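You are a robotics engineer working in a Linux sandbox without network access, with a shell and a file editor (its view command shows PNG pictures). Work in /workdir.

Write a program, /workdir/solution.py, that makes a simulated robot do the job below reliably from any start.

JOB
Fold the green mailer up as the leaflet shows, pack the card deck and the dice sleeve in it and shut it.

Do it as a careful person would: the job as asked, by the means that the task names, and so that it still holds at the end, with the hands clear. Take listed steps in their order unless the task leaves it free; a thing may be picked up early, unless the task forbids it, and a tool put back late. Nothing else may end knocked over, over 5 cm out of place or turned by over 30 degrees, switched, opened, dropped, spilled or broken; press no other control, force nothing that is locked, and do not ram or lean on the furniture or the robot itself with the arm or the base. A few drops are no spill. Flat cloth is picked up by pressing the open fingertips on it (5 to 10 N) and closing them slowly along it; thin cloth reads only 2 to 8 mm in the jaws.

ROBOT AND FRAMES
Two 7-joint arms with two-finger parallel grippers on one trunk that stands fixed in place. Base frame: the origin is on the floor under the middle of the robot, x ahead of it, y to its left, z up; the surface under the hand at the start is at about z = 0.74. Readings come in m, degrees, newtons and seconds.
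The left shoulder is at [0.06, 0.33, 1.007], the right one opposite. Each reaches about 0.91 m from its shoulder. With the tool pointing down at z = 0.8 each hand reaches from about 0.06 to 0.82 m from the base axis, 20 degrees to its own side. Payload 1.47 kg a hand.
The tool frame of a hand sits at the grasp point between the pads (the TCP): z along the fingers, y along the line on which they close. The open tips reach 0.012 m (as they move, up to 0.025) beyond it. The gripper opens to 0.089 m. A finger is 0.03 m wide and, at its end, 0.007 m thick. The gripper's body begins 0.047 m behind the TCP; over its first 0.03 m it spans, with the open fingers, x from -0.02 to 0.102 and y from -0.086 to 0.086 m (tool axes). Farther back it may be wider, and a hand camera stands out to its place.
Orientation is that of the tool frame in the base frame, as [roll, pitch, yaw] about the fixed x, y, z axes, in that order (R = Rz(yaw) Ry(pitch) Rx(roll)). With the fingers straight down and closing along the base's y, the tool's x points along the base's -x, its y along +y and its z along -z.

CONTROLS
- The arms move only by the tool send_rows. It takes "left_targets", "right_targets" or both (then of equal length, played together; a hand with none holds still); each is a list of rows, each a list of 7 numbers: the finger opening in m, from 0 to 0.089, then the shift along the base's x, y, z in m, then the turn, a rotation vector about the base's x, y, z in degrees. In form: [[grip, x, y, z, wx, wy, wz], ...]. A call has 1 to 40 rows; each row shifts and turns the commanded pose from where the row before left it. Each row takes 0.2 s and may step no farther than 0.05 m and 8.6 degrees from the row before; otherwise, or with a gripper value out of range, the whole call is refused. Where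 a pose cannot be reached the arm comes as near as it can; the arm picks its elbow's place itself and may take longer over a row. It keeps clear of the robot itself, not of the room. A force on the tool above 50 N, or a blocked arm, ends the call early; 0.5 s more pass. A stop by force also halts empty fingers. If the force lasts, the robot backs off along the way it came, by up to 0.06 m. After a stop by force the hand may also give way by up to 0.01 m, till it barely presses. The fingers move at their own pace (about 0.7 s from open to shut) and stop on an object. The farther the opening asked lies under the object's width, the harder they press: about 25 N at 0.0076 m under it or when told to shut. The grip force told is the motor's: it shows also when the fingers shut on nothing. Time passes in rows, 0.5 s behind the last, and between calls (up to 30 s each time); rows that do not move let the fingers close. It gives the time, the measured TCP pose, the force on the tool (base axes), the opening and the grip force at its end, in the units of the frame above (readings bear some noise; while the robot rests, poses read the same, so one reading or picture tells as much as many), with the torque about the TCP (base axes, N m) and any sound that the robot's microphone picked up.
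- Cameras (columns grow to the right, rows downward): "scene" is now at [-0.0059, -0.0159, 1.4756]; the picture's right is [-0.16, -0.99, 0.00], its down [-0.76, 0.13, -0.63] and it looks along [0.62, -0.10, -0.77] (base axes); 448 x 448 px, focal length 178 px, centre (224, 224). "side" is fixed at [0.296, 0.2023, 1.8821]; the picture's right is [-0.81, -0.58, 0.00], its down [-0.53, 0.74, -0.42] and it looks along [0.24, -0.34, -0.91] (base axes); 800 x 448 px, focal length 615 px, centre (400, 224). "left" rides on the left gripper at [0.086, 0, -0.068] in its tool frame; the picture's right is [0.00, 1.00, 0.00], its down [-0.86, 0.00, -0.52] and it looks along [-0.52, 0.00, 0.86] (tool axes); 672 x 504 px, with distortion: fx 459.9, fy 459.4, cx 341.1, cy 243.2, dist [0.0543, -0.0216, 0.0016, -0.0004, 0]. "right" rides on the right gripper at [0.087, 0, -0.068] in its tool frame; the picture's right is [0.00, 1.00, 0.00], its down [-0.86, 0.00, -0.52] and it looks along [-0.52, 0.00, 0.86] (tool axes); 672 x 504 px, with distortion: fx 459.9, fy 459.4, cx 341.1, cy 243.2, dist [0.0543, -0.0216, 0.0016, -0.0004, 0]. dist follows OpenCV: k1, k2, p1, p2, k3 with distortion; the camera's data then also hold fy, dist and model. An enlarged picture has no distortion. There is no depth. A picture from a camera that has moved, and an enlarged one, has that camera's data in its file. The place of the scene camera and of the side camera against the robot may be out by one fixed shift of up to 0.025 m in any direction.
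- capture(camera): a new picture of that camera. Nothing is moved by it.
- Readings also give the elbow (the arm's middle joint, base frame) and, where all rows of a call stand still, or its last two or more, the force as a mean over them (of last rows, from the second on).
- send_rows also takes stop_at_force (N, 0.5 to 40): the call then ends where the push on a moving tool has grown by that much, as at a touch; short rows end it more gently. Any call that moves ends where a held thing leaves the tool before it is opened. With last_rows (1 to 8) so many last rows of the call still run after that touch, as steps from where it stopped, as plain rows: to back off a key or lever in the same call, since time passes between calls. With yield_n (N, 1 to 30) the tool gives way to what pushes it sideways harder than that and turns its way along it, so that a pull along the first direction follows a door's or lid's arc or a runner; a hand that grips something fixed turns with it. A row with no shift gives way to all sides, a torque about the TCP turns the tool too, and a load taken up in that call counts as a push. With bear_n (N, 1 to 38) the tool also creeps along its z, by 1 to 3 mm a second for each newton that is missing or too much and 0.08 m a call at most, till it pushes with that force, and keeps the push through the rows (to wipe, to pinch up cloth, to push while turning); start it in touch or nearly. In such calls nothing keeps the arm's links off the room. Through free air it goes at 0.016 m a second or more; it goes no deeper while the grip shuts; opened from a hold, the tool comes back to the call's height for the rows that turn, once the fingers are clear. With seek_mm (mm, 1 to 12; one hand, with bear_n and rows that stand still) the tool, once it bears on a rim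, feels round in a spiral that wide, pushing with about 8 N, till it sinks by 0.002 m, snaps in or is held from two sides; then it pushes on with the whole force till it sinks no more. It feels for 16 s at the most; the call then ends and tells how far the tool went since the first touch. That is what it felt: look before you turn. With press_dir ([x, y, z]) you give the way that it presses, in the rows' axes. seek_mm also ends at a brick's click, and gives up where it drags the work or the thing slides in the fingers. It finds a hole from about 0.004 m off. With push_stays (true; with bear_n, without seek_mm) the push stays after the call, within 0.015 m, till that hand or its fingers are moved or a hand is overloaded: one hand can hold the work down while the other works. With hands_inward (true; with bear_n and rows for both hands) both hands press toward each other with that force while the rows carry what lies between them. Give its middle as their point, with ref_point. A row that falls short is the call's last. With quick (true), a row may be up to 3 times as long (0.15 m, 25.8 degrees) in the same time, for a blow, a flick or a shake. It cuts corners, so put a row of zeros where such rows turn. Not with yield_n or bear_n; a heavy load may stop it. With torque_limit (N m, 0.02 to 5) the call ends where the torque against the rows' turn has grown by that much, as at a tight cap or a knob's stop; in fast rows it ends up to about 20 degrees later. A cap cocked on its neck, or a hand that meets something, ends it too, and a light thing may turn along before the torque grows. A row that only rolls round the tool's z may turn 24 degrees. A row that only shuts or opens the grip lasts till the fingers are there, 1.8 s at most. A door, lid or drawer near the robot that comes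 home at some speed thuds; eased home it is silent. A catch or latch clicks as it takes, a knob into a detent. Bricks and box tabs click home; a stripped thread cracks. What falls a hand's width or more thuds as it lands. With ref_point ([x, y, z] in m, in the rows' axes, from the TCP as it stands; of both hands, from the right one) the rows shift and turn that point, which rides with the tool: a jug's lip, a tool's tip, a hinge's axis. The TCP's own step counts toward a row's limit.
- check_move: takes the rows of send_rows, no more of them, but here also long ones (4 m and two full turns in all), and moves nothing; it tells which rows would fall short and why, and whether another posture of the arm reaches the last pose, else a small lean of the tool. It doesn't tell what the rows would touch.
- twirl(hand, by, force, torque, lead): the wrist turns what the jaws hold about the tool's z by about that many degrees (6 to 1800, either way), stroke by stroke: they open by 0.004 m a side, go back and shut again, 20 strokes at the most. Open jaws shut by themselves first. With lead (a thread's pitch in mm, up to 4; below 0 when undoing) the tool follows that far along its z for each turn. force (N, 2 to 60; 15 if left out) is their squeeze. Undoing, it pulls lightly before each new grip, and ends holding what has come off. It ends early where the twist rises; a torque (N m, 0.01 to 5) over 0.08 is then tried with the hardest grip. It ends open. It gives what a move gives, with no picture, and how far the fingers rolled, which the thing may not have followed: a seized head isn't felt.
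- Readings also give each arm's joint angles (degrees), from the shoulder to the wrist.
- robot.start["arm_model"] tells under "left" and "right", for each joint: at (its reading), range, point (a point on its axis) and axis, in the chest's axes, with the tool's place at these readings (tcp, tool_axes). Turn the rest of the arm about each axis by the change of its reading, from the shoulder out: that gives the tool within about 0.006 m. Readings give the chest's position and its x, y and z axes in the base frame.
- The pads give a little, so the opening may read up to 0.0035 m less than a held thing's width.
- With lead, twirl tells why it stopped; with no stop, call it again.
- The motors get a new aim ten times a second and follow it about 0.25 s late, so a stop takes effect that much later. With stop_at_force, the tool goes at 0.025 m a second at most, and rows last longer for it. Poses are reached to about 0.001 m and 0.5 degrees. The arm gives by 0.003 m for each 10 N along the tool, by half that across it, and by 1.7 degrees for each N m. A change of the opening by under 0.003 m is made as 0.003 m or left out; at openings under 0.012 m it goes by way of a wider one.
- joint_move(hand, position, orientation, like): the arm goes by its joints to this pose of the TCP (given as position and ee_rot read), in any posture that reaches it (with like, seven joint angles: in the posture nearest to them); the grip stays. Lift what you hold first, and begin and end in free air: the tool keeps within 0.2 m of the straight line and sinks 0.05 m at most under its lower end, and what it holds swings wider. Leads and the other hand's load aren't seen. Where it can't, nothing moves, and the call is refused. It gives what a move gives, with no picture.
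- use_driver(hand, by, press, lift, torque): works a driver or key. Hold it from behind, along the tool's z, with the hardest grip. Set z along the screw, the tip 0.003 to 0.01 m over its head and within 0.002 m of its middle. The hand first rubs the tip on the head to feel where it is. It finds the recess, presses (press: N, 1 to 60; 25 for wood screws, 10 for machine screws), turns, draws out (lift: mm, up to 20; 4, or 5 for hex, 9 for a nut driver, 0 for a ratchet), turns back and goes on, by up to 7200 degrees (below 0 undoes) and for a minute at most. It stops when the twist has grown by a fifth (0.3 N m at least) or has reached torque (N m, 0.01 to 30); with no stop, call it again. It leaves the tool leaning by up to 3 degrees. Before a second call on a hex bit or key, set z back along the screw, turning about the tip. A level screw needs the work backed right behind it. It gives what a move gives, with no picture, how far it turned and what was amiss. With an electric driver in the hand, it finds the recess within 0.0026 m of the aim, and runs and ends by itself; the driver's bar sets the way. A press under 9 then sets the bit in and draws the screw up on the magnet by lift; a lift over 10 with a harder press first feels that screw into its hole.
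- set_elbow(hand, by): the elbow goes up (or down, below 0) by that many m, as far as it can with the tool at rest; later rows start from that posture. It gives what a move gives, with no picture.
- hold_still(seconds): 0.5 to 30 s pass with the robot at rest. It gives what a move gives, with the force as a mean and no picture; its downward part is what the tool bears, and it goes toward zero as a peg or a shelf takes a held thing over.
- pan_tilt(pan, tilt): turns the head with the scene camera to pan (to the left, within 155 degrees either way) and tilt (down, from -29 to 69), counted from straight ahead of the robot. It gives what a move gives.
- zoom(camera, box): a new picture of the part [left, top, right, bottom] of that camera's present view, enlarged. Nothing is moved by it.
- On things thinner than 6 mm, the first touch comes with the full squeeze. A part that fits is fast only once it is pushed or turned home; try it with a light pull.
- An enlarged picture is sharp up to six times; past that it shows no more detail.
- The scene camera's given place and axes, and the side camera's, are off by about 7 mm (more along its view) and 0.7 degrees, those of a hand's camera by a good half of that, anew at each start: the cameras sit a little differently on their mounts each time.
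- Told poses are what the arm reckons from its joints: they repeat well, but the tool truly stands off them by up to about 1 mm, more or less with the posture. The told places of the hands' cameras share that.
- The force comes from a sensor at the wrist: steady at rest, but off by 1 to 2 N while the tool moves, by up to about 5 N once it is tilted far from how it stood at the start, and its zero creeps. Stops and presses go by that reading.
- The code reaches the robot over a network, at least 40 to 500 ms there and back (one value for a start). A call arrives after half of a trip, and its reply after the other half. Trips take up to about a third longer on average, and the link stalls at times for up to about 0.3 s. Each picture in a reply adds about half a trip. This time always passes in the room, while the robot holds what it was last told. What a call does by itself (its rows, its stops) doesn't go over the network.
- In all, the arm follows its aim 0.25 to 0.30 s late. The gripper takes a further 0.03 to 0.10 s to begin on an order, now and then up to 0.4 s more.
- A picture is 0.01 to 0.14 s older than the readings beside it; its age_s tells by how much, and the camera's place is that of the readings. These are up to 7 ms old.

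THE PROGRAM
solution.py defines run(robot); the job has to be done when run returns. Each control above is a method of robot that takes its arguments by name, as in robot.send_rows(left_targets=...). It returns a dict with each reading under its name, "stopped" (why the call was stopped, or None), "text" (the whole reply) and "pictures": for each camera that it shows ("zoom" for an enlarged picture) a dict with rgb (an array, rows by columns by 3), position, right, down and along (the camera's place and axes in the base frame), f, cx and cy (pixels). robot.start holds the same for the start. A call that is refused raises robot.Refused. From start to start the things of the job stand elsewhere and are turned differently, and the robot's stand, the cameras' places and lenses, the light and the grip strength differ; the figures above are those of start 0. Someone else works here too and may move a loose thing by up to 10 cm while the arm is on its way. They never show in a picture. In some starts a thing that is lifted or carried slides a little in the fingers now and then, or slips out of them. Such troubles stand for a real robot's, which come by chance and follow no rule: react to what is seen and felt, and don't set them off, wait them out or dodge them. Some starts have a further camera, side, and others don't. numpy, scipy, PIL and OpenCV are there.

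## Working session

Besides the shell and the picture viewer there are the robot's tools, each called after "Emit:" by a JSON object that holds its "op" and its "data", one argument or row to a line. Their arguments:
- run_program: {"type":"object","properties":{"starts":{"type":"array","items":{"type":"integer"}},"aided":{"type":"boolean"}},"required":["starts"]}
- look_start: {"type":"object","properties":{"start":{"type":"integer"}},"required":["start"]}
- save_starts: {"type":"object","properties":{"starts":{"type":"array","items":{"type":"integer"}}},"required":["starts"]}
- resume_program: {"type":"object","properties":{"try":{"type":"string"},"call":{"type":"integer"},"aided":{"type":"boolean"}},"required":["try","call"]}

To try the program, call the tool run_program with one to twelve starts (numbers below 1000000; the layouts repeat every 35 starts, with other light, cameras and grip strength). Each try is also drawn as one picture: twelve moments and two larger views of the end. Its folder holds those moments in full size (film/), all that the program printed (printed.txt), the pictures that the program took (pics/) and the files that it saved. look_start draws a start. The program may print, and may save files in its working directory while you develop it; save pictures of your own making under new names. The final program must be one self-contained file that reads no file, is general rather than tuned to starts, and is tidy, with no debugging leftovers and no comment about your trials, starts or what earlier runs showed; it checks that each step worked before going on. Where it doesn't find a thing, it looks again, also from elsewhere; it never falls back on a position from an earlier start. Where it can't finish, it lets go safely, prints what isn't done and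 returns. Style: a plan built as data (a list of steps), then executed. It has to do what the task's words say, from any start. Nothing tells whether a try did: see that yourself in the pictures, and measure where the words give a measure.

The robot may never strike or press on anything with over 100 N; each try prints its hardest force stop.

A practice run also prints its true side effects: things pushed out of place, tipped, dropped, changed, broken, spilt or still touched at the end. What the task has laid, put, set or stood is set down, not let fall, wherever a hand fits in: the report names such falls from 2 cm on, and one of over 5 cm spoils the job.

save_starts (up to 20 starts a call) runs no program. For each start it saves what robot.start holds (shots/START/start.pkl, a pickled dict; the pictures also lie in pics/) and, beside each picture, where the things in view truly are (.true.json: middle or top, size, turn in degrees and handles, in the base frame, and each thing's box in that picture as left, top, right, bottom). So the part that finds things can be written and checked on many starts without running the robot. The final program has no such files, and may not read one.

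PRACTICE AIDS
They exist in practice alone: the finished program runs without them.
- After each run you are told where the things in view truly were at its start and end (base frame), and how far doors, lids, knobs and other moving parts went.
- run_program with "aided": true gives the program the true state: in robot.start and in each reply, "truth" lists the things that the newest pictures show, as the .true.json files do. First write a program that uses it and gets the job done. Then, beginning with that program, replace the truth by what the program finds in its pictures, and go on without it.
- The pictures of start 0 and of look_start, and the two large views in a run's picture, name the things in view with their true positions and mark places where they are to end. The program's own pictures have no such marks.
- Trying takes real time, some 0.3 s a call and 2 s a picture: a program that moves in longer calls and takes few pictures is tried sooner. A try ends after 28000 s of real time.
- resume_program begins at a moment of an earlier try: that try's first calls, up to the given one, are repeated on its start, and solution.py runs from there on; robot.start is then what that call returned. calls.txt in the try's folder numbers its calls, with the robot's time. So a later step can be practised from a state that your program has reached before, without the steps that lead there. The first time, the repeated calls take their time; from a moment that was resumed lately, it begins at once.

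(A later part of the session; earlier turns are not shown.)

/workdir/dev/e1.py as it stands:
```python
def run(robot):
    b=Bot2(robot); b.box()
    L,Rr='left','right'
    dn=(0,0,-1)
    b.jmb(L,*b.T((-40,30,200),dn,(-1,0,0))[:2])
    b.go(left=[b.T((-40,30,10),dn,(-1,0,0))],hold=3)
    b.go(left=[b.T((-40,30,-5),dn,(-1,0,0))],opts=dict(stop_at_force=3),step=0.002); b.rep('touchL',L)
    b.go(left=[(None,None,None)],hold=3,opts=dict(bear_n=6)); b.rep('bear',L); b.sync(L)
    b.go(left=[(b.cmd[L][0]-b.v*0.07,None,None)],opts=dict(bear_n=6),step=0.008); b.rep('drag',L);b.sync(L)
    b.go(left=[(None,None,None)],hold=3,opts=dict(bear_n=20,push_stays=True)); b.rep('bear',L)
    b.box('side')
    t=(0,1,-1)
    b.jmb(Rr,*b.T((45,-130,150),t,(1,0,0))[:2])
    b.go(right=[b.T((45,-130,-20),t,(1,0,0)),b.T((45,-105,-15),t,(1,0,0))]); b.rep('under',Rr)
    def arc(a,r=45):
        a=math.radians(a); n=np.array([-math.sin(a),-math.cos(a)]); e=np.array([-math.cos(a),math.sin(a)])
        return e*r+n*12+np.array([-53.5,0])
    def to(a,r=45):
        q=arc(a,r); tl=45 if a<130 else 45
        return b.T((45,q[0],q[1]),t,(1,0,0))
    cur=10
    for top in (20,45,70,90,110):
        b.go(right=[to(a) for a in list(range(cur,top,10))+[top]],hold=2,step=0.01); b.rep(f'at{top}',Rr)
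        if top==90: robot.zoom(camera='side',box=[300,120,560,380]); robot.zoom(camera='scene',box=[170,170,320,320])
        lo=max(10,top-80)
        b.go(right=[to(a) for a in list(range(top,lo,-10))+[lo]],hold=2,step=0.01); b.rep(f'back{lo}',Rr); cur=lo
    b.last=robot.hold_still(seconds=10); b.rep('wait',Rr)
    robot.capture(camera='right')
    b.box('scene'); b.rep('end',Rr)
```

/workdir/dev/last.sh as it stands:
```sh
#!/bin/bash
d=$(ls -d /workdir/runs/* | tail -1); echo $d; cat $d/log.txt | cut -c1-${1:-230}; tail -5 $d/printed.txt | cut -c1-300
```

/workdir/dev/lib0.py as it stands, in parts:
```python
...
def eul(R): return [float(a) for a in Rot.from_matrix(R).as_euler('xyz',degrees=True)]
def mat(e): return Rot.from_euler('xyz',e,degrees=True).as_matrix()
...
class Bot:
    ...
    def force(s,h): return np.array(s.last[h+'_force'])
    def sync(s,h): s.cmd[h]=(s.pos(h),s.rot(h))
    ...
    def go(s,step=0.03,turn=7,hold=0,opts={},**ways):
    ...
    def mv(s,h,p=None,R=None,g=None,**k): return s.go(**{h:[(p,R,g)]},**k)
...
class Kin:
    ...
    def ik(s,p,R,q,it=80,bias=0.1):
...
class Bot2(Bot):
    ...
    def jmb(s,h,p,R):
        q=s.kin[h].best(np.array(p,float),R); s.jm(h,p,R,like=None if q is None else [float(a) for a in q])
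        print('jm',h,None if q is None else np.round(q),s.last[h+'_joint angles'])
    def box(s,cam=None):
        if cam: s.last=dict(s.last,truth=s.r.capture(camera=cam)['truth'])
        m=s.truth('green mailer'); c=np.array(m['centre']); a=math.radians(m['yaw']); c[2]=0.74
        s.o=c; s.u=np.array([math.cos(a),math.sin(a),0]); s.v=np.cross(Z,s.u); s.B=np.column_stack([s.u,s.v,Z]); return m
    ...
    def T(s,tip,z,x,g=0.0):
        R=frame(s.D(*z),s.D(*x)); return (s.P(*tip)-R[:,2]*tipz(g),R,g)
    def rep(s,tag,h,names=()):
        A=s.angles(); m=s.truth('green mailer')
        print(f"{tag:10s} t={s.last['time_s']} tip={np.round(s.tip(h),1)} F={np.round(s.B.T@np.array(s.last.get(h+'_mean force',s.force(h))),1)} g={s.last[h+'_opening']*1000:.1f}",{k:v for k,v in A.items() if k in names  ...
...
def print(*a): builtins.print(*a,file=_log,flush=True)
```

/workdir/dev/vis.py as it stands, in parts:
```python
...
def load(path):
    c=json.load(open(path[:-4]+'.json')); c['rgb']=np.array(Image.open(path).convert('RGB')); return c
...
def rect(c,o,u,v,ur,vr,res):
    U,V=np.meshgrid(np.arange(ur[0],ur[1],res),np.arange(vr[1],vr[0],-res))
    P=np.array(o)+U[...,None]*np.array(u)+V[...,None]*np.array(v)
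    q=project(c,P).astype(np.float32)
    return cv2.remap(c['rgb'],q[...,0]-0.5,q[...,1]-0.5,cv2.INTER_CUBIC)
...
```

```bash
cd /workdir; cat > dev/dry.py <<'E'
"dry run of solution.py with kinematics only"
import sys,pickle,json,glob,numpy as np,os
os.chdir('/tmp'); sys.path.insert(0,'/workdir')
import solution as S
from scipy.spatial.transform import Rotation as Rot
n=sys.argv[1] if len(sys.argv)>1 else '17'
st=pickle.load(open(f'/workdir/shots/{n}/start.pkl','rb'))
st['truth']=json.load(open(f'/workdir/shots/{n}/pics/000_side.true.json'))['things']
if len(sys.argv)>2:
    st['truth'][0]['centre'][:2]=[float(sys.argv[2]),float(sys.argv[3])]; st['truth'][0]['yaw']=float(sys.argv[4])
class Fake:
    Refused=Exception
    def __init__(s):
        s.start=st; s.r=dict(st); s.k={h:S.Kin(st,h) for h in('left','right')}; s.q={h:np.radians(st[h+'_joint angles']) for h in s.k}; s.n=0
    def set(s,h,p,R,it):
        q,e=s.k[h].ik(p,R,s.q[h],it=it); s.q[h]=q; s.r[h+'_position']=list(p); s.r[h+'_ee_rot']=S.eul(R); s.r[h+'_joint angles']=[round(float(a)) for a in np.degrees(q)]; return e
    def joint_move(s,hand,position,orientation,like=None):
        s.n+=1
        if like is not None: s.q[hand]=np.radians(like)
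        e=s.set(hand,np.array(position),S.mat(orientation),60); print(s.n,'jm',hand,s.r[hand+'_joint angles'],'ERR' if e>2e-3 else ''); return dict(s.r)
    def send_rows(s,**k):
        s.n+=1
        for h in s.k:
            rows=k.get(h+'_targets')
            if not rows: continue
            p=np.array(s.r[h+'_position']); R=S.mat(s.r[h+'_ee_rot']); E=0; Q=[]
            for r in rows:
                p=p+r[1:4]; R=Rot.from_rotvec(r[4:],degrees=True).as_matrix()@R; E=max(E,s.set(h,p,R,18)); s.r[h+'_opening']=r[0]; Q.append(np.degrees(s.q[h]))
            Q=np.array(Q); m=np.minimum(Q-np.degrees(s.k[h].lim[:,0]),np.degrees(s.k[h].lim[:,1])-Q).min(0)
            if E>2e-3 or m.min()<10 or np.abs(Q[:,5]).min()<10: print(s.n,h,s.r[h+'_joint angles'],'margin J%d %.0f'%(m.argmin()+1,m.min()),'J6min %.0f'%np.abs(Q[:,5]).min(),'ERR %.3f'%E if E>2e-3 else '')
        return dict(s.r)
    def __getattr__(s,n): return lambda **k: dict(s.r)
S.run(Fake())
E
sed -i 's/t=(0,1,-1)/t=(-0.2,0.55,-1)/; s/(45,/(25,/g; s/(1,0,0))/(-1,0,0))/g' dev/e1.py
python3 - <<'E'
s=open('/workdir/dev/e1.py').read()
s=s.replace("b.T((-40,30,200),dn,(-1,0,0))","b.T((-60,30,200),dn,(-1,0,0))").replace("(-40,30,","(-60,30,")
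s=s.replace("t,(-1,0,0))","t,(1,0.5,0))")
s=s.replace("""    b.go(left=[(None,None,None)],hold=3,opts=dict(bear_n=6)); b.rep('bear',L); b.sync(L)
    b.go(left=[(b.cmd[L][0]-b.v*0.07,None,None)],opts=dict(bear_n=6),step=0.008); b.rep('drag',L);b.sync(L)
    b.go(left=[(None,None,None)],hold=3,opts=dict(bear_n=20,push_stays=True)); b.rep('bear',L)
""","""    b.mv(L,b.cmd[L][0]-Z*0.003,hold=2); b.rep('press',L)
    b.go(left=[(b.cmd[L][0]-b.v*0.07,None,None)],step=0.008); b.rep('drag',L)
    b.mv(L,b.cmd[L][0]-Z*0.003,hold=2); b.rep('press',L)
""")
open('/workdir/dev/e1.py','w').write(s)
E
cat dev/lib0.py dev/e1.py > solution.py; python3 dev/dry.py 17 0.41 -0.07 -90
```

```text
1 jm left [42, 8, 0, 108, 0, 64, 132] 
7 jm right [55, -48, 0, 174, -32, 32, 143] 
8 right [-51, -47, 102, 170, -43, -38, 172] margin J7 3 J6min 4 
9 right [-47, -42, 93, 170, -49, -33, 172] margin J7 3 J6min 33 
10 right [-50, -45, 97, 170, -47, -35, 172] margin J7 3 J6min 33 
11 right [-41, -35, 83, 170, -53, -25, 170] margin J7 3 J6min 25 
12 right [-50, -45, 97, 170, -47, -35, 172] margin J7 3 J6min 25 
13 right [-36, -28, 74, 169, -54, -19, 165] margin J7 3 J6min 19 
14 right [-50, -45, 97, 170, -47, -35, 172] margin J7 3 J6min 19 
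15 right [-36, -24, 72, 168, -53, -16, 160] margin J7 3 J6min 16 
16 right [-50, -43, 97, 171, -45, -35, 170] margin J7 5 J6min 16 
17 right [-41, -22, 75, 166, -50, -16, 155] margin J7 3 J6min 16 
18 right [-43, -33, 90, 172, -41, -26, 161] margin J4 8 J6min 16 
```

```bash
cd /workdir; python3 - <<'E'
s=open('/workdir/dev/e1.py').read()
s=s.replace("L,Rr='left','right'","L,Rr='right','left'").replace("(-60,30,","(55,35,").replace("dn,(-1,0,0))","dn,(1,0,0))").replace("t,(1,0.5,0))","t,(1,0,0))").replace("t=(-0.2,0.55,-1)","t=(0.2,0.6,-1)").replace("(25,","(-30,")
s=s.replace("b.cmd[L][0]-b.v*0.07","b.cmd[L][0]-b.v*0.07").replace("(55,35,","(0,45,")
s=s.replace("""    b.mv(L,b.cmd[L][0]-Z*0.003,hold=2); b.rep('press',L)
    b.box('side')
""","""    b.box('side')
    b.mv(L,b.cmd[L][0]+Z*0.03); b.go(right=[b.T((75,35,30),dn,(1,0,0)),b.T((75,35,-3.5),dn,(1,0,0))],step=0.01,hold=2); b.rep('press',L)
""").replace("t,(1,0,0))","t,(-1,0,0))")
open('/workdir/dev/e1.py','w').write(s)
E
cat dev/lib0.py dev/e1.py > solution.py; python3 dev/dry.py 17 0.41 -0.07 -90
```

```text
1 jm right [33, 1, 0, 116, 0, 63, 123] 
8 jm left [67, -15, 0, 150, -49, 32, -166] 
```

Emit:
{"op": "run_program", "data": {
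  "starts": [17],
  "aided": true
}}

```text
start 17: the program ran to its end; ended at 74 s after 25 calls; force stops 0; side effects: none; picture: runs/008_start17/film.png
truly, at the start (base frame, m): green mailer middle [0.474, -0.071, 0.741], turned -90.0 degrees; card deck middle [0.562, 0.214, 0.749], turned 42.0 degrees; green mailer inside top [0.478, -0.071, 0.742], turned -90.0 degrees; dice sleeve middle [0.578, -0.377, 0.751], turned 0.0 degrees; green mailer left inner wall middle [0.475, 0.117, 0.741], turned to 0.0 degrees (shut 90.0, open 0.0); green mailer left wall top middle [0.475, 0.084, 0.741], turned to 0.0 degrees (shut 90.0, open 0.0); green mailer left outer wall middle [0.475, 0.051, 0.741], turned to -0.0 degrees (shut 90.0, open 0.0); green mailer left front ear middle [0.392, 0.041, 0.741], turned to -0.0 degrees (shut 90.0, open 0.0); green mailer left back ear middle [0.557, 0.041, 0.741], turned to 0.0 degrees (shut 90.0, open 0.0); green mailer right front ear middle [0.391, -0.182, 0.741], turned to -0.0 degrees (shut 90.0, open 0.0); green mailer right wall top middle [0.473, -0.226, 0.741], turned to 0.0 degrees (shut 90.0, open 0.0); green mailer right outer wall middle [0.473, -0.193, 0.741], turned to -0.0 degrees (shut 90.0, open 0.0); green mailer right inner wall middle [0.473, -0.259, 0.741], turned to 0.0 degrees (shut 90.0, open 0.0); green mailer front wall middle [0.39, -0.071, 0.741], turned to 0.0 degrees (shut 90.0, open 0.0); green mailer right back ear middle [0.556, -0.183, 0.741], turned to 0.0 degrees (shut 90.0, open 0.0); green mailer left lid wing middle [0.643, 0.034, 0.741], turned to 0.0 degrees (shut 90.0, open 0.0)
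truly, at the end (base frame, m): green mailer middle [0.392, -0.048, 0.741], turned -84.0 degrees; card deck middle [0.562, 0.214, 0.749], turned 42.0 degrees; green mailer inside top [0.396, -0.047, 0.742], turned -84.0 degrees; dice sleeve middle [0.578, -0.377, 0.751], turned 0.0 degrees; green mailer right back ear middle [0.487, -0.149, 0.741], turned to 0.0 degrees (shut 90.0, open 0.0); green mailer back wall middle [0.476, -0.038, 0.741], turned to 0.0 degrees (shut 90.0, open 0.0); green mailer right outer wall middle [0.406, -0.169, 0.741], turned to 0.0 degrees (shut 90.0, open 0.0); green mailer right wall top middle [0.41, -0.202, 0.741], turned to -0.0 degrees (shut 90.0, open 0.0); green mailer right front ear middle [0.322, -0.168, 0.741], turned to 0.0 degrees (shut 90.0, open 0.0); green mailer front wall middle [0.309, -0.057, 0.741], turned to 0.1 degrees (shut 90.0, open 0.0); green mailer right inner wall middle [0.413, -0.234, 0.741], turned to 0.0 degrees (shut 90.0, open 0.0); green mailer right lid wing middle [0.572, -0.134, 0.741], turned to 0.0 degrees (shut 90.0, open 0.0); green mailer lid middle [0.559, -0.029, 0.741], turned to -0.0 degrees (shut 90.0, open 0.0); green mailer left back ear middle [0.462, 0.073, 0.741], turned to 0.0 degrees (shut 90.0, open 0.0); green mailer left outer wall middle [0.379, 0.074, 0.741], turned to 0.0 degrees (shut 90.0, open 0.0); green mailer left front ear middle [0.297, 0.054, 0.741], turned to 0.0 degrees (shut 90.0, open 0.0)
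truly, parts that move: green mailer left inner wall turns from 90 (shut) to 0 (open) degrees: 0 at the start, 0 to 0 on the way, 0 at the end; green mailer left wall top turns from 90 (shut) to 0 (open) degrees: 0 at the start, 0 to 0 on the way, 0 at the end; green mailer left outer wall turns from 90 (shut) to 0 (open) degrees: -0 at the start, -0 to -0 on the way, 0 at the end; green mailer left front ear turns from 90 (shut) to 0 (open) degrees: -0 at the start, -0 to -0 on the way, 0 at the end; green mailer left back ear turns from 90 (shut) to 0 (open) degrees: 0 at the start, 0 to 0 on the way, 0 at the end; green mailer right front ear turns from 90 (shut) to 0 (open) degrees: -0 at the start, -0 to -0 on the way, 0 at the end; green mailer right wall top turns from 90 (shut) to 0 (open) degrees: 0 at the start, 0 to 0 on the way, -0 at the end; green mailer right outer wall turns from 90 (shut) to 0 (open) degrees: -0 at the start, -0 to -0 on the way, 0 at the end
```

```bash
cd /workdir; dev/last.sh
```

```text
/workdir/runs/008_start17
jm right [ 29.  11.  -0. 104.   0.  65. 119.] [30.2, 11.1, -0.8, 103.7, 0.1, 65.2, 119.4]
touchL     t=11.0 tip=[  0.   45.  212.1] F=[0.  0.1 0. ] g=88.9 {} ([0.474, -0.071, 0.741], -90.0, 0) []
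press      t=12.4 tip=[  0.   44.9 209.2] F=[ 0.1  0.1 -0.2] g=88.9 {} ([0.474, -0.071, 0.741], -90.0, 0) []
drag       t=18.6 tip=[  0.   44.9 209.2] F=[ 0.   0.  -0.1] g=88.9 {} ([0.474, -0.071, 0.741], -90.0, 0) []
press      t=26.5 tip=[74.4 35.   0.7] F=[ 1.6 -3.1 10.9] g=0.0 {} ([0.475, -0.07, 0.741], -90.0, 0) []
jm left None [-18.1, -45.2, 81.3, 145.4, 50.1, 26.6, 114.1]
under      t=36.2 tip=[ -30.4 -130.6  150.5] F=[ 1.4 -1.2  1.2] g=0.0 {} ([0.398, -0.046, 0.741], -84.0, 0) ['right hand out of reach, approached as far as the arm can']
at20       t=38.0 tip=[ -30.3 -130.4  150.4] F=[ 1.3 -1.2  1.2] g=0.0 {} ([0.393, -0.048, 0.741], -84.0, 0) []
back10     t=39.6 tip=[ -30.4 -130.6  150.5] F=[ 1.3 -1.3  1.2] g=0.0 {} ([0.393, -0.047, 0.741], -84.0, 0) []
at45       t=41.8 tip=[ -30.3 -130.4  150.5] F=[ 1.3 -1.2  1.2] g=0.0 {} ([0.393, -0.048, 0.741], -84.0, 0) []
back10     t=44.1 tip=[ -30.4 -130.6  150.5] F=[ 1.3 -1.3  1.2] g=0.0 {} ([0.393, -0.048, 0.741], -84.0, 0) []
at70       t=46.7 tip=[ -30.4 -130.4  150.4] F=[ 1.3 -1.3  1.1] g=0.0 {} ([0.392, -0.048, 0.741], -84.0, 0) []
back10     t=49.3 tip=[ -30.3 -130.6  150.5] F=[ 1.4 -1.3  1.1] g=0.0 {} ([0.392, -0.048, 0.741], -84.0, 0) []
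at90       t=52.3 tip=[ -30.4 -130.4  150.5] F=[ 1.4 -1.2  1.1] g=0.0 {} ([0.392, -0.048, 0.741], -84.0, 0) []
back10     t=56.1 tip=[ -30.4 -130.7  150.5] F=[ 1.3 -1.2  1.1] g=0.0 {} ([0.392, -0.047, 0.741], -84.0, 0) []
at110      t=59.5 tip=[ -30.4 -130.4  150.4] F=[ 1.3 -1.3  1.2] g=0.0 {} ([0.392, -0.048, 0.741], -84.0, 0) []
back30     t=62.5 tip=[ -30.4 -130.4  150.4] F=[ 1.2 -1.3  1.2] g=0.0 {} ([0.392, -0.048, 0.741], -84.0, 0) []
wait       t=73.3 tip=[ -30.4 -130.4  150.4] F=[ 1.2 -1.3  1.2] g=0.0 {} ([0.392, -0.048, 0.741], -84.0, 0) []
end        t=73.3 tip=[-12.5 -47.4 150.4] F=[ 1.1 -1.5  1.2] g=0.0 {} ([0.392, -0.048, 0.741], -84.0, 0) []
```

```bash
cd /workdir; cat >> dev/lib0.py <<'E'
def _w(s,h,way,**k): return s.go(**{h:way},**k)
Bot2.w=_w
L,R='left','right'; dn=(0,0,-1)
E
cat > dev/e1.py <<'E'
def run(robot):
    b=Bot2(robot); b.box()
    b.jmb(R,*b.T((0,45,200),dn,(1,0,0))[:2])
    b.w(R,[b.T((0,45,10),dn,(1,0,0))],hold=3)
    b.w(R,[b.T((0,45,-2),dn,(1,0,0))],step=0.003,hold=2); b.rep('press',R)
    b.w(R,[b.T((0,-25,-2),dn,(1,0,0))],step=0.008); b.rep('drag',R)
    b.box('side')
    b.mv(R,b.cmd[R][0]+Z*0.03); b.w(R,[b.T((75,35,30),dn,(1,0,0)),b.T((75,35,-5),dn,(1,0,0))],step=0.01,hold=2); b.rep('press',R)
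    t=(0.2,0.6,-1); x=(1,0,0)
    b.jmb(L,*b.T((-30,-130,150),t,x)[:2])
    b.w(L,[b.T((-30,-130,-20),t,x),b.T((-30,-105,-15),t,x)]); b.rep('under',L)
    def to(a,r=45):
        a=math.radians(a); n=np.array([-math.sin(a),-math.cos(a)]); e=np.array([-math.cos(a),math.sin(a)])
        q=e*r+n*12+np.array([-53.5,0])
        return b.T((-30,q[0],q[1]),t,x)
    cur=10
    for top in (20,45,70,90,110):
        b.w(L,[to(a) for a in list(range(cur,top,10))+[top]],hold=2,step=0.01); b.rep(f'at{top}',L)
        if top==90: robot.zoom(camera='side',box=[300,120,560,380]); robot.zoom(camera='scene',box=[170,170,320,320])
        lo=max(0,top-90)
        b.w(L,[to(a) for a in list(range(top,lo,-10))+[lo]],hold=2,step=0.01); b.rep(f'back{lo}',L); cur=lo
    b.last=robot.hold_still(seconds=10); b.rep('wait',L)
    b.box('scene'); b.rep('end',L)
E
cat dev/lib0.py dev/e1.py > solution.py; python3 dev/dry.py 17 0.41 -0.07 -90;  sed -i 's/x=(1,0,0)/x=(-1,0,0)/' dev/e1.py;  cat dev/lib0.py dev/e1.py > solution.py; python3 dev/dry.py 17 0.41 -0.07 -90
```

```text
1 jm right [33, 1, 0, 116, 0, 63, 123] 
7 jm left [67, -15, 0, 150, -49, 32, 14] 
1 jm right [33, 1, 0, 116, 0, 63, 123] 
7 jm left [67, -15, 0, 150, -49, 32, -166] 
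```

```bash
cd /workdir; sed -i 's/x=(-1,0,0)/x=(1,0,0)/' dev/e1.py;  cat dev/lib0.py dev/e1.py > solution.py
```

```text
(no output)
```

Emit:
{"op": "run_program", "data": {
  "starts": [17],
  "aided": true
}}

```text
start 17: the program ran to its end; ended at 65 s after 23 calls; force stops 0; side effects: mo box is still touched; picture: runs/009_start17/film.png
truly, at the start (base frame, m): green mailer middle [0.474, -0.071, 0.741], turned -90.0 degrees; card deck middle [0.562, 0.214, 0.749], turned 42.0 degrees; green mailer inside top [0.478, -0.071, 0.742], turned -90.0 degrees; dice sleeve middle [0.578, -0.377, 0.751], turned 0.0 degrees; green mailer left inner wall middle [0.475, 0.117, 0.741], turned to 0.0 degrees (shut 90.0, open 0.0); green mailer left wall top middle [0.475, 0.084, 0.741], turned to 0.0 degrees (shut 90.0, open 0.0); green mailer left outer wall middle [0.475, 0.051, 0.741], turned to -0.0 degrees (shut 90.0, open 0.0); green mailer left front ear middle [0.392, 0.041, 0.741], turned to -0.0 degrees (shut 90.0, open 0.0); green mailer left back ear middle [0.557, 0.041, 0.741], turned to 0.0 degrees (shut 90.0, open 0.0); green mailer right front ear middle [0.391, -0.182, 0.741], turned to -0.0 degrees (shut 90.0, open 0.0); green mailer right wall top middle [0.473, -0.226, 0.741], turned to 0.0 degrees (shut 90.0, open 0.0); green mailer right outer wall middle [0.473, -0.193, 0.741], turned to -0.0 degrees (shut 90.0, open 0.0); green mailer right inner wall middle [0.473, -0.259, 0.741], turned to 0.0 degrees (shut 90.0, open 0.0); green mailer front wall middle [0.39, -0.071, 0.741], turned to 0.0 degrees (shut 90.0, open 0.0); green mailer right back ear middle [0.556, -0.183, 0.741], turned to 0.0 degrees (shut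 90.0, open 0.0); green mailer left lid wing middle [0.643, 0.034, 0.741], turned to 0.0 degrees (shut 90.0, open 0.0)
truly, at the end (base frame, m): green mailer middle [0.438, -0.065, 0.741], turned -98.0 degrees; card deck middle [0.562, 0.214, 0.749], turned 42.0 degrees; green mailer inside top [0.442, -0.066, 0.742], turned -98.0 degrees; dice sleeve middle [0.578, -0.377, 0.751], turned 0.0 degrees; green mailer front wall middle [0.356, -0.054, 0.747], turned to 10.7 degrees (shut 90.0, open 0.0); green mailer right outer wall middle [0.422, -0.186, 0.741], turned to 0.1 degrees (shut 90.0, open 0.0); green mailer right back ear middle [0.505, -0.187, 0.741], turned to 0.1 degrees (shut 90.0, open 0.0); green mailer right wall top middle [0.417, -0.219, 0.741], turned to 0.0 degrees (shut 90.0, open 0.0); green mailer back wall middle [0.522, -0.077, 0.741], turned to 0.0 degrees (shut 90.0, open 0.0); green mailer left front ear middle [0.372, 0.057, 0.746], turned to 0.0 degrees (shut 90.0, open 0.0); green mailer right inner wall middle [0.413, -0.251, 0.741], turned to 0.0 degrees (shut 90.0, open 0.0); green mailer right front ear middle [0.342, -0.165, 0.746], turned to 0.0 degrees (shut 90.0, open 0.0); green mailer right lid wing middle [0.591, -0.193, 0.741], turned to 0.0 degrees (shut 90.0, open 0.0); green mailer lid middle [0.605, -0.088, 0.741], turned to -0.0 degrees (shut 90.0, open 0.0); green mailer left outer wall middle [0.455, 0.056, 0.741], turned to -0.0 degrees (shut 90.0, open 0.0); green mailer left back ear middle [0.536, 0.034, 0.741], turned to 0.0 degrees (shut 90.0, open 0.0)
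truly, parts that move: green mailer left inner wall turns from 90 (shut) to 0 (open) degrees: 0 at the start, 0 to 0 on the way, 0 at the end; green mailer left wall top turns from 90 (shut) to 0 (open) degrees: 0 at the start, 0 to 0 on the way, 0 at the end; green mailer left outer wall turns from 90 (shut) to 0 (open) degrees: -0 at the start, -0 to -0 on the way, -0 at the end; green mailer left front ear turns from 90 (shut) to 0 (open) degrees: -0 at the start, -0 to -0 on the way, 0 at the end; green mailer left back ear turns from 90 (shut) to 0 (open) degrees: 0 at the start, 0 to 0 on the way, 0 at the end; green mailer right front ear turns from 90 (shut) to 0 (open) degrees: -0 at the start, -0 to -0 on the way, 0 at the end; green mailer right wall top turns from 90 (shut) to 0 (open) degrees: 0 at the start, 0 to 0 on the way, 0 at the end; green mailer right outer wall turns from 90 (shut) to 0 (open) degrees: -0 at the start, -0 to 0.1 on the way, 0.1 at the end
```

```bash
cd /workdir; dev/last.sh
```

```text
/workdir/runs/009_start17
jm right [ 29.  11.  -0. 104.   0.  65. 119.] [30.5, 11.2, -1.1, 103.5, 0.2, 65.5, 119.5]
press      t=10.8 tip=[-0.3 45.4  0.8] F=[ 0.6 -1.   4.5] g=0.0 {} ([0.474, -0.071, 0.741], -90.0, 0) []
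drag       t=13.4 tip=[ -0.3 -23.6   0.8] F=[0.5 1.1 6.9] g=0.0 {} ([0.421, -0.069, 0.741], -90.0, 0) []
press      t=18.6 tip=[74.6 35.8  0.9] F=[ 1.5 -3.3 11.2] g=0.0 {} ([0.422, -0.069, 0.741], -90.0, 0) []
jm left [ 65. -14.  -0. 149. -49.  31.  12.] [61.2, -14.6, 4.4, 149.5, -47.5, 30.8, 11.8]
under      t=25.1 tip=[ -30.9 -106.3  -15.5] F=[-0.  -3.9  0.5] g=0.0 {'front wall': 4.7} ([0.431, -0.067, 0.741], -94.0, 0) []
at20       t=27.0 tip=[ -30.6 -100.7    3.1] F=[-0.1 -3.6 -0.5] g=0.0 {'front wall': 14.9, 'back wall': 2.5} ([0.434, -0.066, 0.743], -95.0, 2) []
back0      t=28.8 tip=[ -30.3 -101.8  -12.1] F=[-0.1 -6.8  2.3] g=0.0 {'front wall': 6.7} ([0.436, -0.066, 0.741], -96.0, 0) []
at45       t=31.2 tip=[-30.1 -94.   23. ] F=[ 1.  -2.8 -0.5] g=0.0 {'front wall': 28.6, 'back wall': 3.4} ([0.437, -0.066, 0.744], -97.0, 3) []
back0      t=33.7 tip=[ -30.3 -101.7  -12.1] F=[-0.1 -6.8  3. ] g=0.0 {'front wall': 11.1} ([0.437, -0.065, 0.741], -97.0, 0) []
at70       t=36.6 tip=[-30.4 -80.4  38.5] F=[ 1.3 -1.3  1.1] g=0.0 {'front wall': 10.3} ([0.439, -0.065, 0.741], -98.0, 0) []
back0      t=39.4 tip=[ -30.5 -101.6  -12.4] F=[-0.2 -6.   3.3] g=0.0 {'front wall': 9.9} ([0.439, -0.065, 0.741], -98.0, 0) []
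at90       t=42.6 tip=[-29.7 -65.9  45.2] F=[ 1.4 -1.2  1.2] g=0.0 {'front wall': 9.9} ([0.439, -0.065, 0.741], -98.0, 0) []
back0      t=46.6 tip=[ -29.7 -101.7  -11.6] F=[ 0.5 -5.8  3.6] g=0.0 {'front wall': 9.5} ([0.439, -0.065, 0.741], -98.0, 0) []
at110      t=50.3 tip=[-30.2 -49.4  46.6] F=[ 1.4 -1.2  1. ] g=0.0 {'front wall': 10.7} ([0.438, -0.065, 0.741], -98.0, 0) []
back20     t=53.5 tip=[-30.2 -99.9   4.2] F=[ 1.3 -1.1  0.9] g=0.0 {'front wall': 10.7} ([0.438, -0.065, 0.741], -98.0, 0) []
wait       t=64.3 tip=[-30.2 -99.8   4.3] F=[ 1.3 -1.2  1.1] g=0.0 {'front wall': 10.7} ([0.438, -0.065, 0.741], -98.0, 0) []
end        t=64.3 tip=[  -9.7 -119.3    4.3] F=[ 1.4 -1.   1.1] g=0.0 {'front wall': 10.7} ([0.438, -0.065, 0.741], -98.0, 0) []
```

```bash
cd /workdir; cat > dev/e1.py <<'E'
def run(robot):
    b=Bot2(robot); b.box()
    b.jmb(R,*b.T((0,45,200),dn,(1,0,0))[:2])
    b.w(R,[b.T((0,45,10),dn,(1,0,0))],hold=3)
    v=45
    for depth,step,dv in((-1,0.002,-20),(-1,0.008,-20),(-6,0.002,-20),(-6,0.008,-20)):
        b.w(R,[b.T((0,v,depth),dn,(1,0,0))],step=0.003,hold=2); b.rep('press',R); v+=dv
        b.w(R,[b.T((0,v,depth),dn,(1,0,0))],step=step); b.rep('drag',R)
    b.box('side')
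    b.mv(R,b.cmd[R][0]+Z*0.03); b.w(R,[b.T((55,-30,30),dn,(1,0,0)),b.T((55,-30,-8),dn,(1,0,0))],step=0.01,hold=2); b.rep('press',R)
    t=(0.2,0.6,-1); x=(1,0,0)
    b.jmb(L,*b.T((-60,-140,150),t,x)[:2])
    b.w(L,[b.T((-60,-140,-25),t,x),b.T((-60,-110,-25),t,x)]); b.rep('under',L)
    for v,z in((-106,-10),(-98,10),(-88,24),(-75,30),(-62,34)):
        b.w(L,[b.T((-60,v,z),t,x)],step=0.005,hold=2); b.rep('lift',L)
    robot.zoom(camera='side',box=[300,120,560,380])
    b.w(L,[b.T((-60,-120,34),t,x),b.T((-60,-120,150),t,x)],step=0.02,hold=2); b.rep('off',L)
    b.w(L,[b.T((-250,-50,200),t,x)])
    b.mv(R,b.cmd[R][0]+Z*0.1)
    b.box('scene'); b.rep('end',L)
E
cat dev/lib0.py dev/e1.py > solution.py; python3 dev/dry.py 17 0.41 -0.07 -90
```

```text
1 jm right [33, 1, 0, 116, 0, 63, 123] 
13 jm left [67, -22, 0, 156, -48, 33, 12] 
```

Emit:
{"op": "run_program", "data": {
  "starts": [17],
  "aided": true
}}

```text
start 17: the program ran to its end; ended at 53 s after 25 calls; force stops 0; side effects: none; picture: runs/010_start17/film.png
truly, at the start (base frame, m): green mailer middle [0.474, -0.071, 0.741], turned -90.0 degrees; card deck middle [0.562, 0.214, 0.749], turned 42.0 degrees; green mailer inside top [0.478, -0.071, 0.742], turned -90.0 degrees; dice sleeve middle [0.578, -0.377, 0.751], turned 0.0 degrees; green mailer left inner wall middle [0.475, 0.117, 0.741], turned to 0.0 degrees (shut 90.0, open 0.0); green mailer left wall top middle [0.475, 0.084, 0.741], turned to 0.0 degrees (shut 90.0, open 0.0); green mailer left outer wall middle [0.475, 0.051, 0.741], turned to -0.0 degrees (shut 90.0, open 0.0); green mailer left front ear middle [0.392, 0.041, 0.741], turned to -0.0 degrees (shut 90.0, open 0.0); green mailer left back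 ear middle [0.557, 0.041, 0.741], turned to 0.0 degrees (shut 90.0, open 0.0); green mailer right front ear middle [0.391, -0.182, 0.741], turned to -0.0 degrees (shut 90.0, open 0.0); green mailer right wall top middle [0.473, -0.226, 0.741], turned to 0.0 degrees (shut 90.0, open 0.0); green mailer right outer wall middle [0.473, -0.193, 0.741], turned to -0.0 degrees (shut 90.0, open 0.0); green mailer right inner wall middle [0.473, -0.259, 0.741], turned to 0.0 degrees (shut 90.0, open 0.0); green mailer front wall middle [0.39, -0.071, 0.741], turned to 0.0 degrees (shut 90.0, open 0.0); green mailer right back ear middle [0.556, -0.183, 0.741], turned to 0.0 degrees (shut 90.0, open 0.0); green mailer left lid wing middle [0.643, 0.034, 0.741], turned to 0.0 degrees (shut 90.0, open 0.0)
truly, at the end (base frame, m): green mailer middle [0.42, -0.07, 0.741], turned -95.0 degrees; card deck middle [0.562, 0.214, 0.749], turned 42.0 degrees; green mailer inside top [0.424, -0.07, 0.742], turned -95.0 degrees; dice sleeve middle [0.578, -0.377, 0.751], turned 0.0 degrees; green mailer front wall middle [0.342, -0.064, 0.759], turned to 36.2 degrees (shut 90.0, open 0.0); green mailer right front ear middle [0.334, -0.175, 0.758], turned to 0.0 degrees (shut 90.0, open 0.0); green mailer right outer wall middle [0.41, -0.192, 0.741], turned to 0.0 degrees (shut 90.0, open 0.0); green mailer right wall top middle [0.408, -0.225, 0.741], turned to 0.0 degrees (shut 90.0, open 0.0); green mailer right back ear middle [0.494, -0.188, 0.741], turned to 0.0 degrees (shut 90.0, open 0.0); green mailer back wall middle [0.505, -0.077, 0.741], turned to 0.0 degrees (shut 90.0, open 0.0); green mailer right inner wall middle [0.405, -0.258, 0.741], turned to -0.0 degrees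 (shut 90.0, open 0.0); green mailer left front ear middle [0.352, 0.048, 0.758], turned to 0.0 degrees (shut 90.0, open 0.0); green mailer left outer wall middle [0.43, 0.051, 0.741], turned to 0.0 degrees (shut 90.0, open 0.0); green mailer left back ear middle [0.512, 0.035, 0.741], turned to 0.0 degrees (shut 90.0, open 0.0); green mailer right lid wing middle [0.58, -0.189, 0.741], turned to 0.0 degrees (shut 90.0, open 0.0); green mailer lid middle [0.588, -0.084, 0.741], turned to -0.0 degrees (shut 90.0, open 0.0)
truly, parts that move: green mailer left inner wall turns from 90 (shut) to 0 (open) degrees: 0 at the start, 0 to 0 on the way, -0 at the end; green mailer left wall top turns from 90 (shut) to 0 (open) degrees: 0 at the start, 0 to 0 on the way, -0 at the end; green mailer left outer wall turns from 90 (shut) to 0 (open) degrees: -0 at the start, -0 to -0 on the way, 0 at the end; green mailer left front ear turns from 90 (shut) to 0 (open) degrees: -0 at the start, -0 to -0 on the way, 0 at the end; green mailer left back ear turns from 90 (shut) to 0 (open) degrees: 0 at the start, 0 to 0 on the way, 0 at the end; green mailer right front ear turns from 90 (shut) to 0 (open) degrees: -0 at the start, -0 to -0 on the way, 0 at the end; green mailer right wall top turns from 90 (shut) to 0 (open) degrees: 0 at the start, 0 to 0 on the way, 0 at the end; green mailer right outer wall turns from 90 (shut) to 0 (open) degrees: -0 at the start, -0 to -0 on the way, 0 at the end
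```

```bash
cd /workdir; dev/last.sh
```

```text
/workdir/runs/010_start17
jm right [ 29.  11.  -0. 104.   0.  65. 119.] [30.0, 11.1, -0.6, 103.7, -0.1, 65.2, 119.4]
press      t=10.8 tip=[-0.1 45.2  1. ] F=[ 0.5 -0.7  2.9] g=0.0 {} ([0.474, -0.071, 0.741], -90.0, 0) []
drag       t=13.6 tip=[-0.8 25.7  0.8] F=[0.5 1.2 3.7] g=0.0 {} ([0.459, -0.07, 0.741], -90.0, 0) []
press      t=15.0 tip=[-0.8 25.5  0.8] F=[0.5 1.2 3.6] g=0.0 {} ([0.459, -0.07, 0.741], -90.0, 0) []
drag       t=16.4 tip=[-0.7  5.8  1.1] F=[0.9 1.5 5.3] g=0.0 {} ([0.445, -0.07, 0.741], -90.0, 0) []
press      t=18.0 tip=[-0.6  5.4  0.8] F=[ 2.6 -3.8 14.4] g=0.0 {} ([0.445, -0.07, 0.741], -90.0, 0) []
drag       t=20.8 tip=[ -1.2 -10.2   0.9] F=[ 1.4  3.4 11.6] g=0.0 {} ([0.432, -0.068, 0.741], -90.0, 0) []
press      t=22.2 tip=[ -1.2 -10.2   0.8] F=[ 1.   3.8 10.8] g=0.0 {} ([0.432, -0.068, 0.741], -90.0, 0) []
drag       t=23.6 tip=[ -1.  -30.4   0.9] F=[ 0.8  3.  10.7] g=0.0 {} ([0.414, -0.068, 0.741], -90.0, 0) []
press      t=28.8 tip=[ 54.4 -29.7   0.7] F=[ 3.8 -5.4 19.1] g=0.0 {} ([0.412, -0.068, 0.741], -90.0, 0) []
jm left [ 66. -22.   0. 156. -48.  32.  12.] [65.0, -22.1, 1.2, 156.1, -47.0, 31.9, 11.0]
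under      t=35.4 tip=[ -61.  -112.2  -23.2] F=[ 0.5 -4.5  0.7] g=0.0 {'front wall': 1.5} ([0.416, -0.068, 0.741], -92.0, 0) []
lift       t=37.3 tip=[ -60.9 -107.4   -8.8] F=[ 0.8 -4.4 -0.4] g=0.0 {'front wall': 15.1} ([0.418, -0.068, 0.741], -92.0, 0) []
lift       t=39.5 tip=[-60.4 -98.3  12.3] F=[ 1.7 -2.3 -0.5] g=0.0 {'front wall': 36.0} ([0.418, -0.068, 0.741], -93.0, 0) []
lift       t=41.6 tip=[-59.9 -88.1  26.9] F=[ 1.5 -2.2 -0.6] g=0.0 {'front wall': 51.8} ([0.418, -0.068, 0.741], -93.0, 0) []
lift       t=43.3 tip=[-59.4 -75.6  32.9] F=[ 2.  -3.2  0.5] g=0.0 {'front wall': 65.3} ([0.418, -0.068, 0.741], -93.0, 0) []
lift       t=45.2 tip=[-61.3 -64.3  34.5] F=[ 0.1 -4.2 -1.3] g=0.0 {'front wall': 72.3} ([0.421, -0.07, 0.741], -95.0, 0) []
off        t=48.5 tip=[ -60.5 -120.5  151.9] F=[ 1.3 -1.4  1.2] g=0.0 {'front wall': 36.2} ([0.422, -0.07, 0.741], -95.0, 0) []
end        t=52.6 tip=[-246.   -77.8  201.5] F=[ 1.2 -1.2  1. ] g=0.0 {'front wall': 36.2} ([0.42, -0.07, 0.741], -95.0, 0) []
```

```bash
cd /workdir
cat > dev/e1.py <<'E'
def run(robot):
    b=Bot2(robot); b.box('scene')
    tr=(-0.25,-0.25,-1)
    b.w(R,[b.T((65,35,60),tr,(1,0,0)),b.T((65,35,-4),tr,(1,0,0))],step=0.01,hold=2); b.rep('press',R)
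    t=(0.3,0.25,-1); x=(1,0,0)
    b.w(L,[b.T((-50,-130,150),t,x),b.T((-50,-125,30),t,x)]); b.rep('pre',L)
    t2=(0.2,0.6,-1)
    b.w(L,[b.T((-50,-125,10),t2,x),b.T((-50,-100,15),t2,x)]); b.rep('pre',L)
    for way in([(-88,26),(-70,40),(-60,45)],[(-60,45),(-45,45),(-35,42)],[(-45,45),(-30,38),(-20,28)],[(-35,45),(-20,28),(-12,14)],[(-35,45),(-20,28),(-12,6)]):
        b.w(L,[b.T((-50,v,z),t2,x) for v,z in way],step=0.006,hold=2); b.rep('fold',L)
        b.w(L,[b.T((-50,v,z),t2,x) for v,z in way[::-1]+[(-60,45),(-90,40)]],step=0.01,hold=2); b.rep('off',L)
    b.last=robot.hold_still(seconds=25); b.rep('wait',L)
    b.box('scene'); b.rep('end',L)
E
cat dev/lib0.py dev/e1.py > solution.py
```

```text
(no output)
```

Emit:
{"op": "resume_program", "data": {
  "try": "010_start17",
  "call": 25,
  "aided": true
}}

```text
start 17: the program ran to its end; ended at 128 s after 16 calls; force stops 0; side effects: mo box is still touched; picture: runs/011_start17/film.png
truly, at the start (base frame, m): green mailer middle [0.474, -0.071, 0.741], turned -90.0 degrees; card deck middle [0.562, 0.214, 0.749], turned 42.0 degrees; green mailer inside top [0.478, -0.071, 0.742], turned -90.0 degrees; dice sleeve middle [0.578, -0.377, 0.751], turned 0.0 degrees; green mailer left inner wall middle [0.475, 0.117, 0.741], turned to 0.0 degrees (shut 90.0, open 0.0); green mailer left wall top middle [0.475, 0.084, 0.741], turned to 0.0 degrees (shut 90.0, open 0.0); green mailer left outer wall middle [0.475, 0.051, 0.741], turned to -0.0 degrees (shut 90.0, open 0.0); green mailer left front ear middle [0.392, 0.041, 0.741], turned to -0.0 degrees (shut 90.0, open 0.0); green mailer left back ear middle [0.557, 0.041, 0.741], turned to 0.0 degrees (shut 90.0, open 0.0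); green mailer right front ear middle [0.391, -0.182, 0.741], turned to -0.0 degrees (shut 90.0, open 0.0); green mailer right wall top middle [0.473, -0.226, 0.741], turned to 0.0 degrees (shut 90.0, open 0.0); green mailer right outer wall middle [0.473, -0.193, 0.741], turned to -0.0 degrees (shut 90.0, open 0.0); green mailer right inner wall middle [0.473, -0.259, 0.741], turned to 0.0 degrees (shut 90.0, open 0.0); green mailer front wall middle [0.39, -0.071, 0.741], turned to 0.0 degrees (shut 90.0, open 0.0); green mailer right back ear middle [0.556, -0.183, 0.741], turned to 0.0 degrees (shut 90.0, open 0.0); green mailer left lid wing middle [0.643, 0.034, 0.741], turned to 0.0 degrees (shut 90.0, open 0.0)
truly, at the end (base frame, m): green mailer middle [0.454, -0.068, 0.741], turned -113.0 degrees; card deck middle [0.562, 0.214, 0.749], turned 42.0 degrees; green mailer inside top [0.458, -0.069, 0.742], turned -113.0 degrees; dice sleeve middle [0.578, -0.377, 0.751], turned 0.0 degrees; green mailer right back ear middle [0.487, -0.203, 0.741], turned to 0.2 degrees (shut 90.0, open 0.0); green mailer right outer wall middle [0.407, -0.18, 0.741], turned to 0.0 degrees (shut 90.0, open 0.0); green mailer front wall middle [0.378, -0.036, 0.751], turned to 18.6 degrees (shut 90.0, open 0.0); green mailer back wall middle [0.532, -0.101, 0.741], turned to 0.0 degrees (shut 90.0, open 0.0); green mailer right wall top middle [0.394, -0.211, 0.741], turned to 0.0 degrees (shut 90.0, open 0.0); green mailer right front ear middle [0.336, -0.139, 0.75], turned to 0.0 degrees (shut 90.0, open 0.0); green mailer right inner wall middle [0.381, -0.241, 0.741], turned to -0.0 degrees (shut 90.0, open 0.0); green mailer left front ear middle [0.423, 0.067,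 0.75], turned to 0.0 degrees (shut 90.0, open 0.0); green mailer right lid wing middle [0.569, -0.231, 0.741], turned to 0.1 degrees (shut 90.0, open 0.0); green mailer lid middle [0.609, -0.133, 0.741], turned to -0.0 degrees (shut 90.0, open 0.0); green mailer left back ear middle [0.574, 0.003, 0.741], turned to 0.0 degrees (shut 90.0, open 0.0); green mailer left outer wall middle [0.502, 0.045, 0.741], turned to -0.0 degrees (shut 90.0, open 0.0)
truly, parts that move: green mailer left inner wall turns from 90 (shut) to 0 (open) degrees: 0 at the start, 0 to 0 on the way, -0 at the end; green mailer left wall top turns from 90 (shut) to 0 (open) degrees: 0 at the start, 0 to 0 on the way, 0 at the end; green mailer left outer wall turns from 90 (shut) to 0 (open) degrees: -0 at the start, -0 to -0 on the way, -0 at the end; green mailer left front ear turns from 90 (shut) to 0 (open) degrees: -0 at the start, -0 to -0 on the way, 0 at the end; green mailer left back ear turns from 90 (shut) to 0 (open) degrees: 0 at the start, 0 to 0 on the way, 0 at the end; green mailer right front ear turns from 90 (shut) to 0 (open) degrees: -0 at the start, -0 to -0 on the way, 0 at the end; green mailer right wall top turns from 90 (shut) to 0 (open) degrees: 0 at the start, 0 to 0 on the way, 0 at the end; green mailer right outer wall turns from 90 (shut) to 0 (open) degrees: -0 at the start, -0 to 0.1 on the way, 0 at the end
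```

```bash
cd /workdir; dev/last.sh
```

```text
/workdir/runs/011_start17
press      t=57.9 tip=[64.3 35.9  4.3] F=[ 2.8 -5.9 18.3] g=0.0 {'front wall': 36.2} ([0.421, -0.07, 0.741], -95.0, 0) []
pre        t=61.4 tip=[ -49.5 -124.8   31.1] F=[ 0.3 -0.5  0.1] g=0.0 {'front wall': 36.2} ([0.421, -0.07, 0.741], -95.0, 0) []
pre        t=63.2 tip=[ -49.8 -100.1   15.9] F=[ 1.2 -1.5  0.8] g=0.0 {'front wall': 41.0} ([0.421, -0.07, 0.741], -95.0, 0) []
fold       t=66.2 tip=[-50.3 -60.   46.4] F=[ 0.6 -2.4  0.4] g=0.0 {'front wall': 76.3} ([0.432, -0.066, 0.741], -101.0, 0) []
off        t=70.1 tip=[-49.9 -90.   40.8] F=[ 1.2 -1.2  1.1] g=0.0 {'front wall': 39.5} ([0.433, -0.065, 0.741], -101.0, 0) []
fold       t=73.5 tip=[-50.1 -34.7  42. ] F=[ 1.2 -1.1  1.2] g=0.0 {'front wall': 39.4} ([0.447, -0.068, 0.741], -108.0, 0) []
off        t=76.7 tip=[-50.9 -90.   40.4] F=[ 1.2 -1.2  1. ] g=0.0 {'front wall': 39.4} ([0.447, -0.068, 0.741], -108.0, 0) []
fold       t=80.7 tip=[-50.5 -20.3  28.2] F=[ 1.3 -1.1  0.9] g=0.0 {'front wall': 37.1} ([0.455, -0.069, 0.741], -113.0, 0) []
off        t=84.1 tip=[-51.1 -90.4  40.3] F=[ 1.2 -1.1  1. ] g=0.0 {'front wall': 37.1} ([0.455, -0.069, 0.741], -113.0, 0) []
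fold       t=88.7 tip=[-50.5 -12.3  13.6] F=[ 1.8 -0.7  1.9] g=0.0 {'front wall': 27.4} ([0.455, -0.068, 0.741], -113.0, 0) []
off        t=92.5 tip=[-51.1 -90.   39.5] F=[ 1.2 -1.2  1.1] g=0.0 {'front wall': 30.1} ([0.455, -0.068, 0.741], -113.0, 0) []
fold       t=97.2 tip=[-49.7 -13.1   6.9] F=[ 1.3 -2.7  4.8] g=0.0 {'front wall': 4.4} ([0.455, -0.068, 0.741], -113.0, 0) []
off        t=101.3 tip=[-50.2 -89.9  39.4] F=[ 1.2 -1.1  1.1] g=0.0 {'front wall': 18.6} ([0.455, -0.068, 0.741], -113.0, 0) []
wait       t=127.1 tip=[-50.2 -89.9  39.5] F=[ 1.3 -1.   1. ] g=0.0 {'front wall': 18.6} ([0.454, -0.068, 0.741], -113.0, 0) []
end        t=127.1 tip=[  -4.8 -131.5   39.5] F=[ 1.5 -0.6  1. ] g=0.0 {'front wall': 18.6} ([0.454, -0.068, 0.741], -113.0, 0) []
```

```bash
cd /workdir
cat > /tmp/a.py <<'E'
import sys; sys.path.insert(0,'/workdir/dev')
from vis import *
ims=[]
res=0.0042
for s in range(20):
    c=load(f'/workdir/shots/{s}/pics/000_scene.png')
    m=rect(c,[0,0,0.74],[0,-1,0],[1,0,0],(-0.8,0.8),(0.1,1.1),res).copy()
    m=(255*(m/255.)**0.7).astype('uint8')
    for x in np.arange(0.2,1.1,0.1):
        for y in np.arange(-0.7,0.8,0.1):
            cv2.circle(m,(int((0.8-y)/res),int((1.1-x)/res)),1,(255,0,0) if abs(y)<.01 or abs(x-.5)<.01 else (0,255,255),-1)
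    cv2.putText(m,str(s),(5,15),0,0.6,(255,255,0),2)
    ims.append(m)
Image.fromarray(np.vstack([np.hstack(ims[i*4:i*4+4]) for i in range(5)])).save('/tmp/m.png')
E
python3 /tmp/a.py; for g in egl osmesa; do MUJOCO_GL=$g python3 -c "
import mujoco
m=mujoco.MjModel.from_xml_string('<mujoco><worldbody><geom size=\"1\"/></worldbody></mujoco>')
r=mujoco.Renderer(m); print('ok')" 2>&1 | tail -1; done
```

```text
AttributeError: 'NoneType' object has no attribute 'eglQueryString'
AttributeError: 'NoneType' object has no attribute 'glGetError'
```

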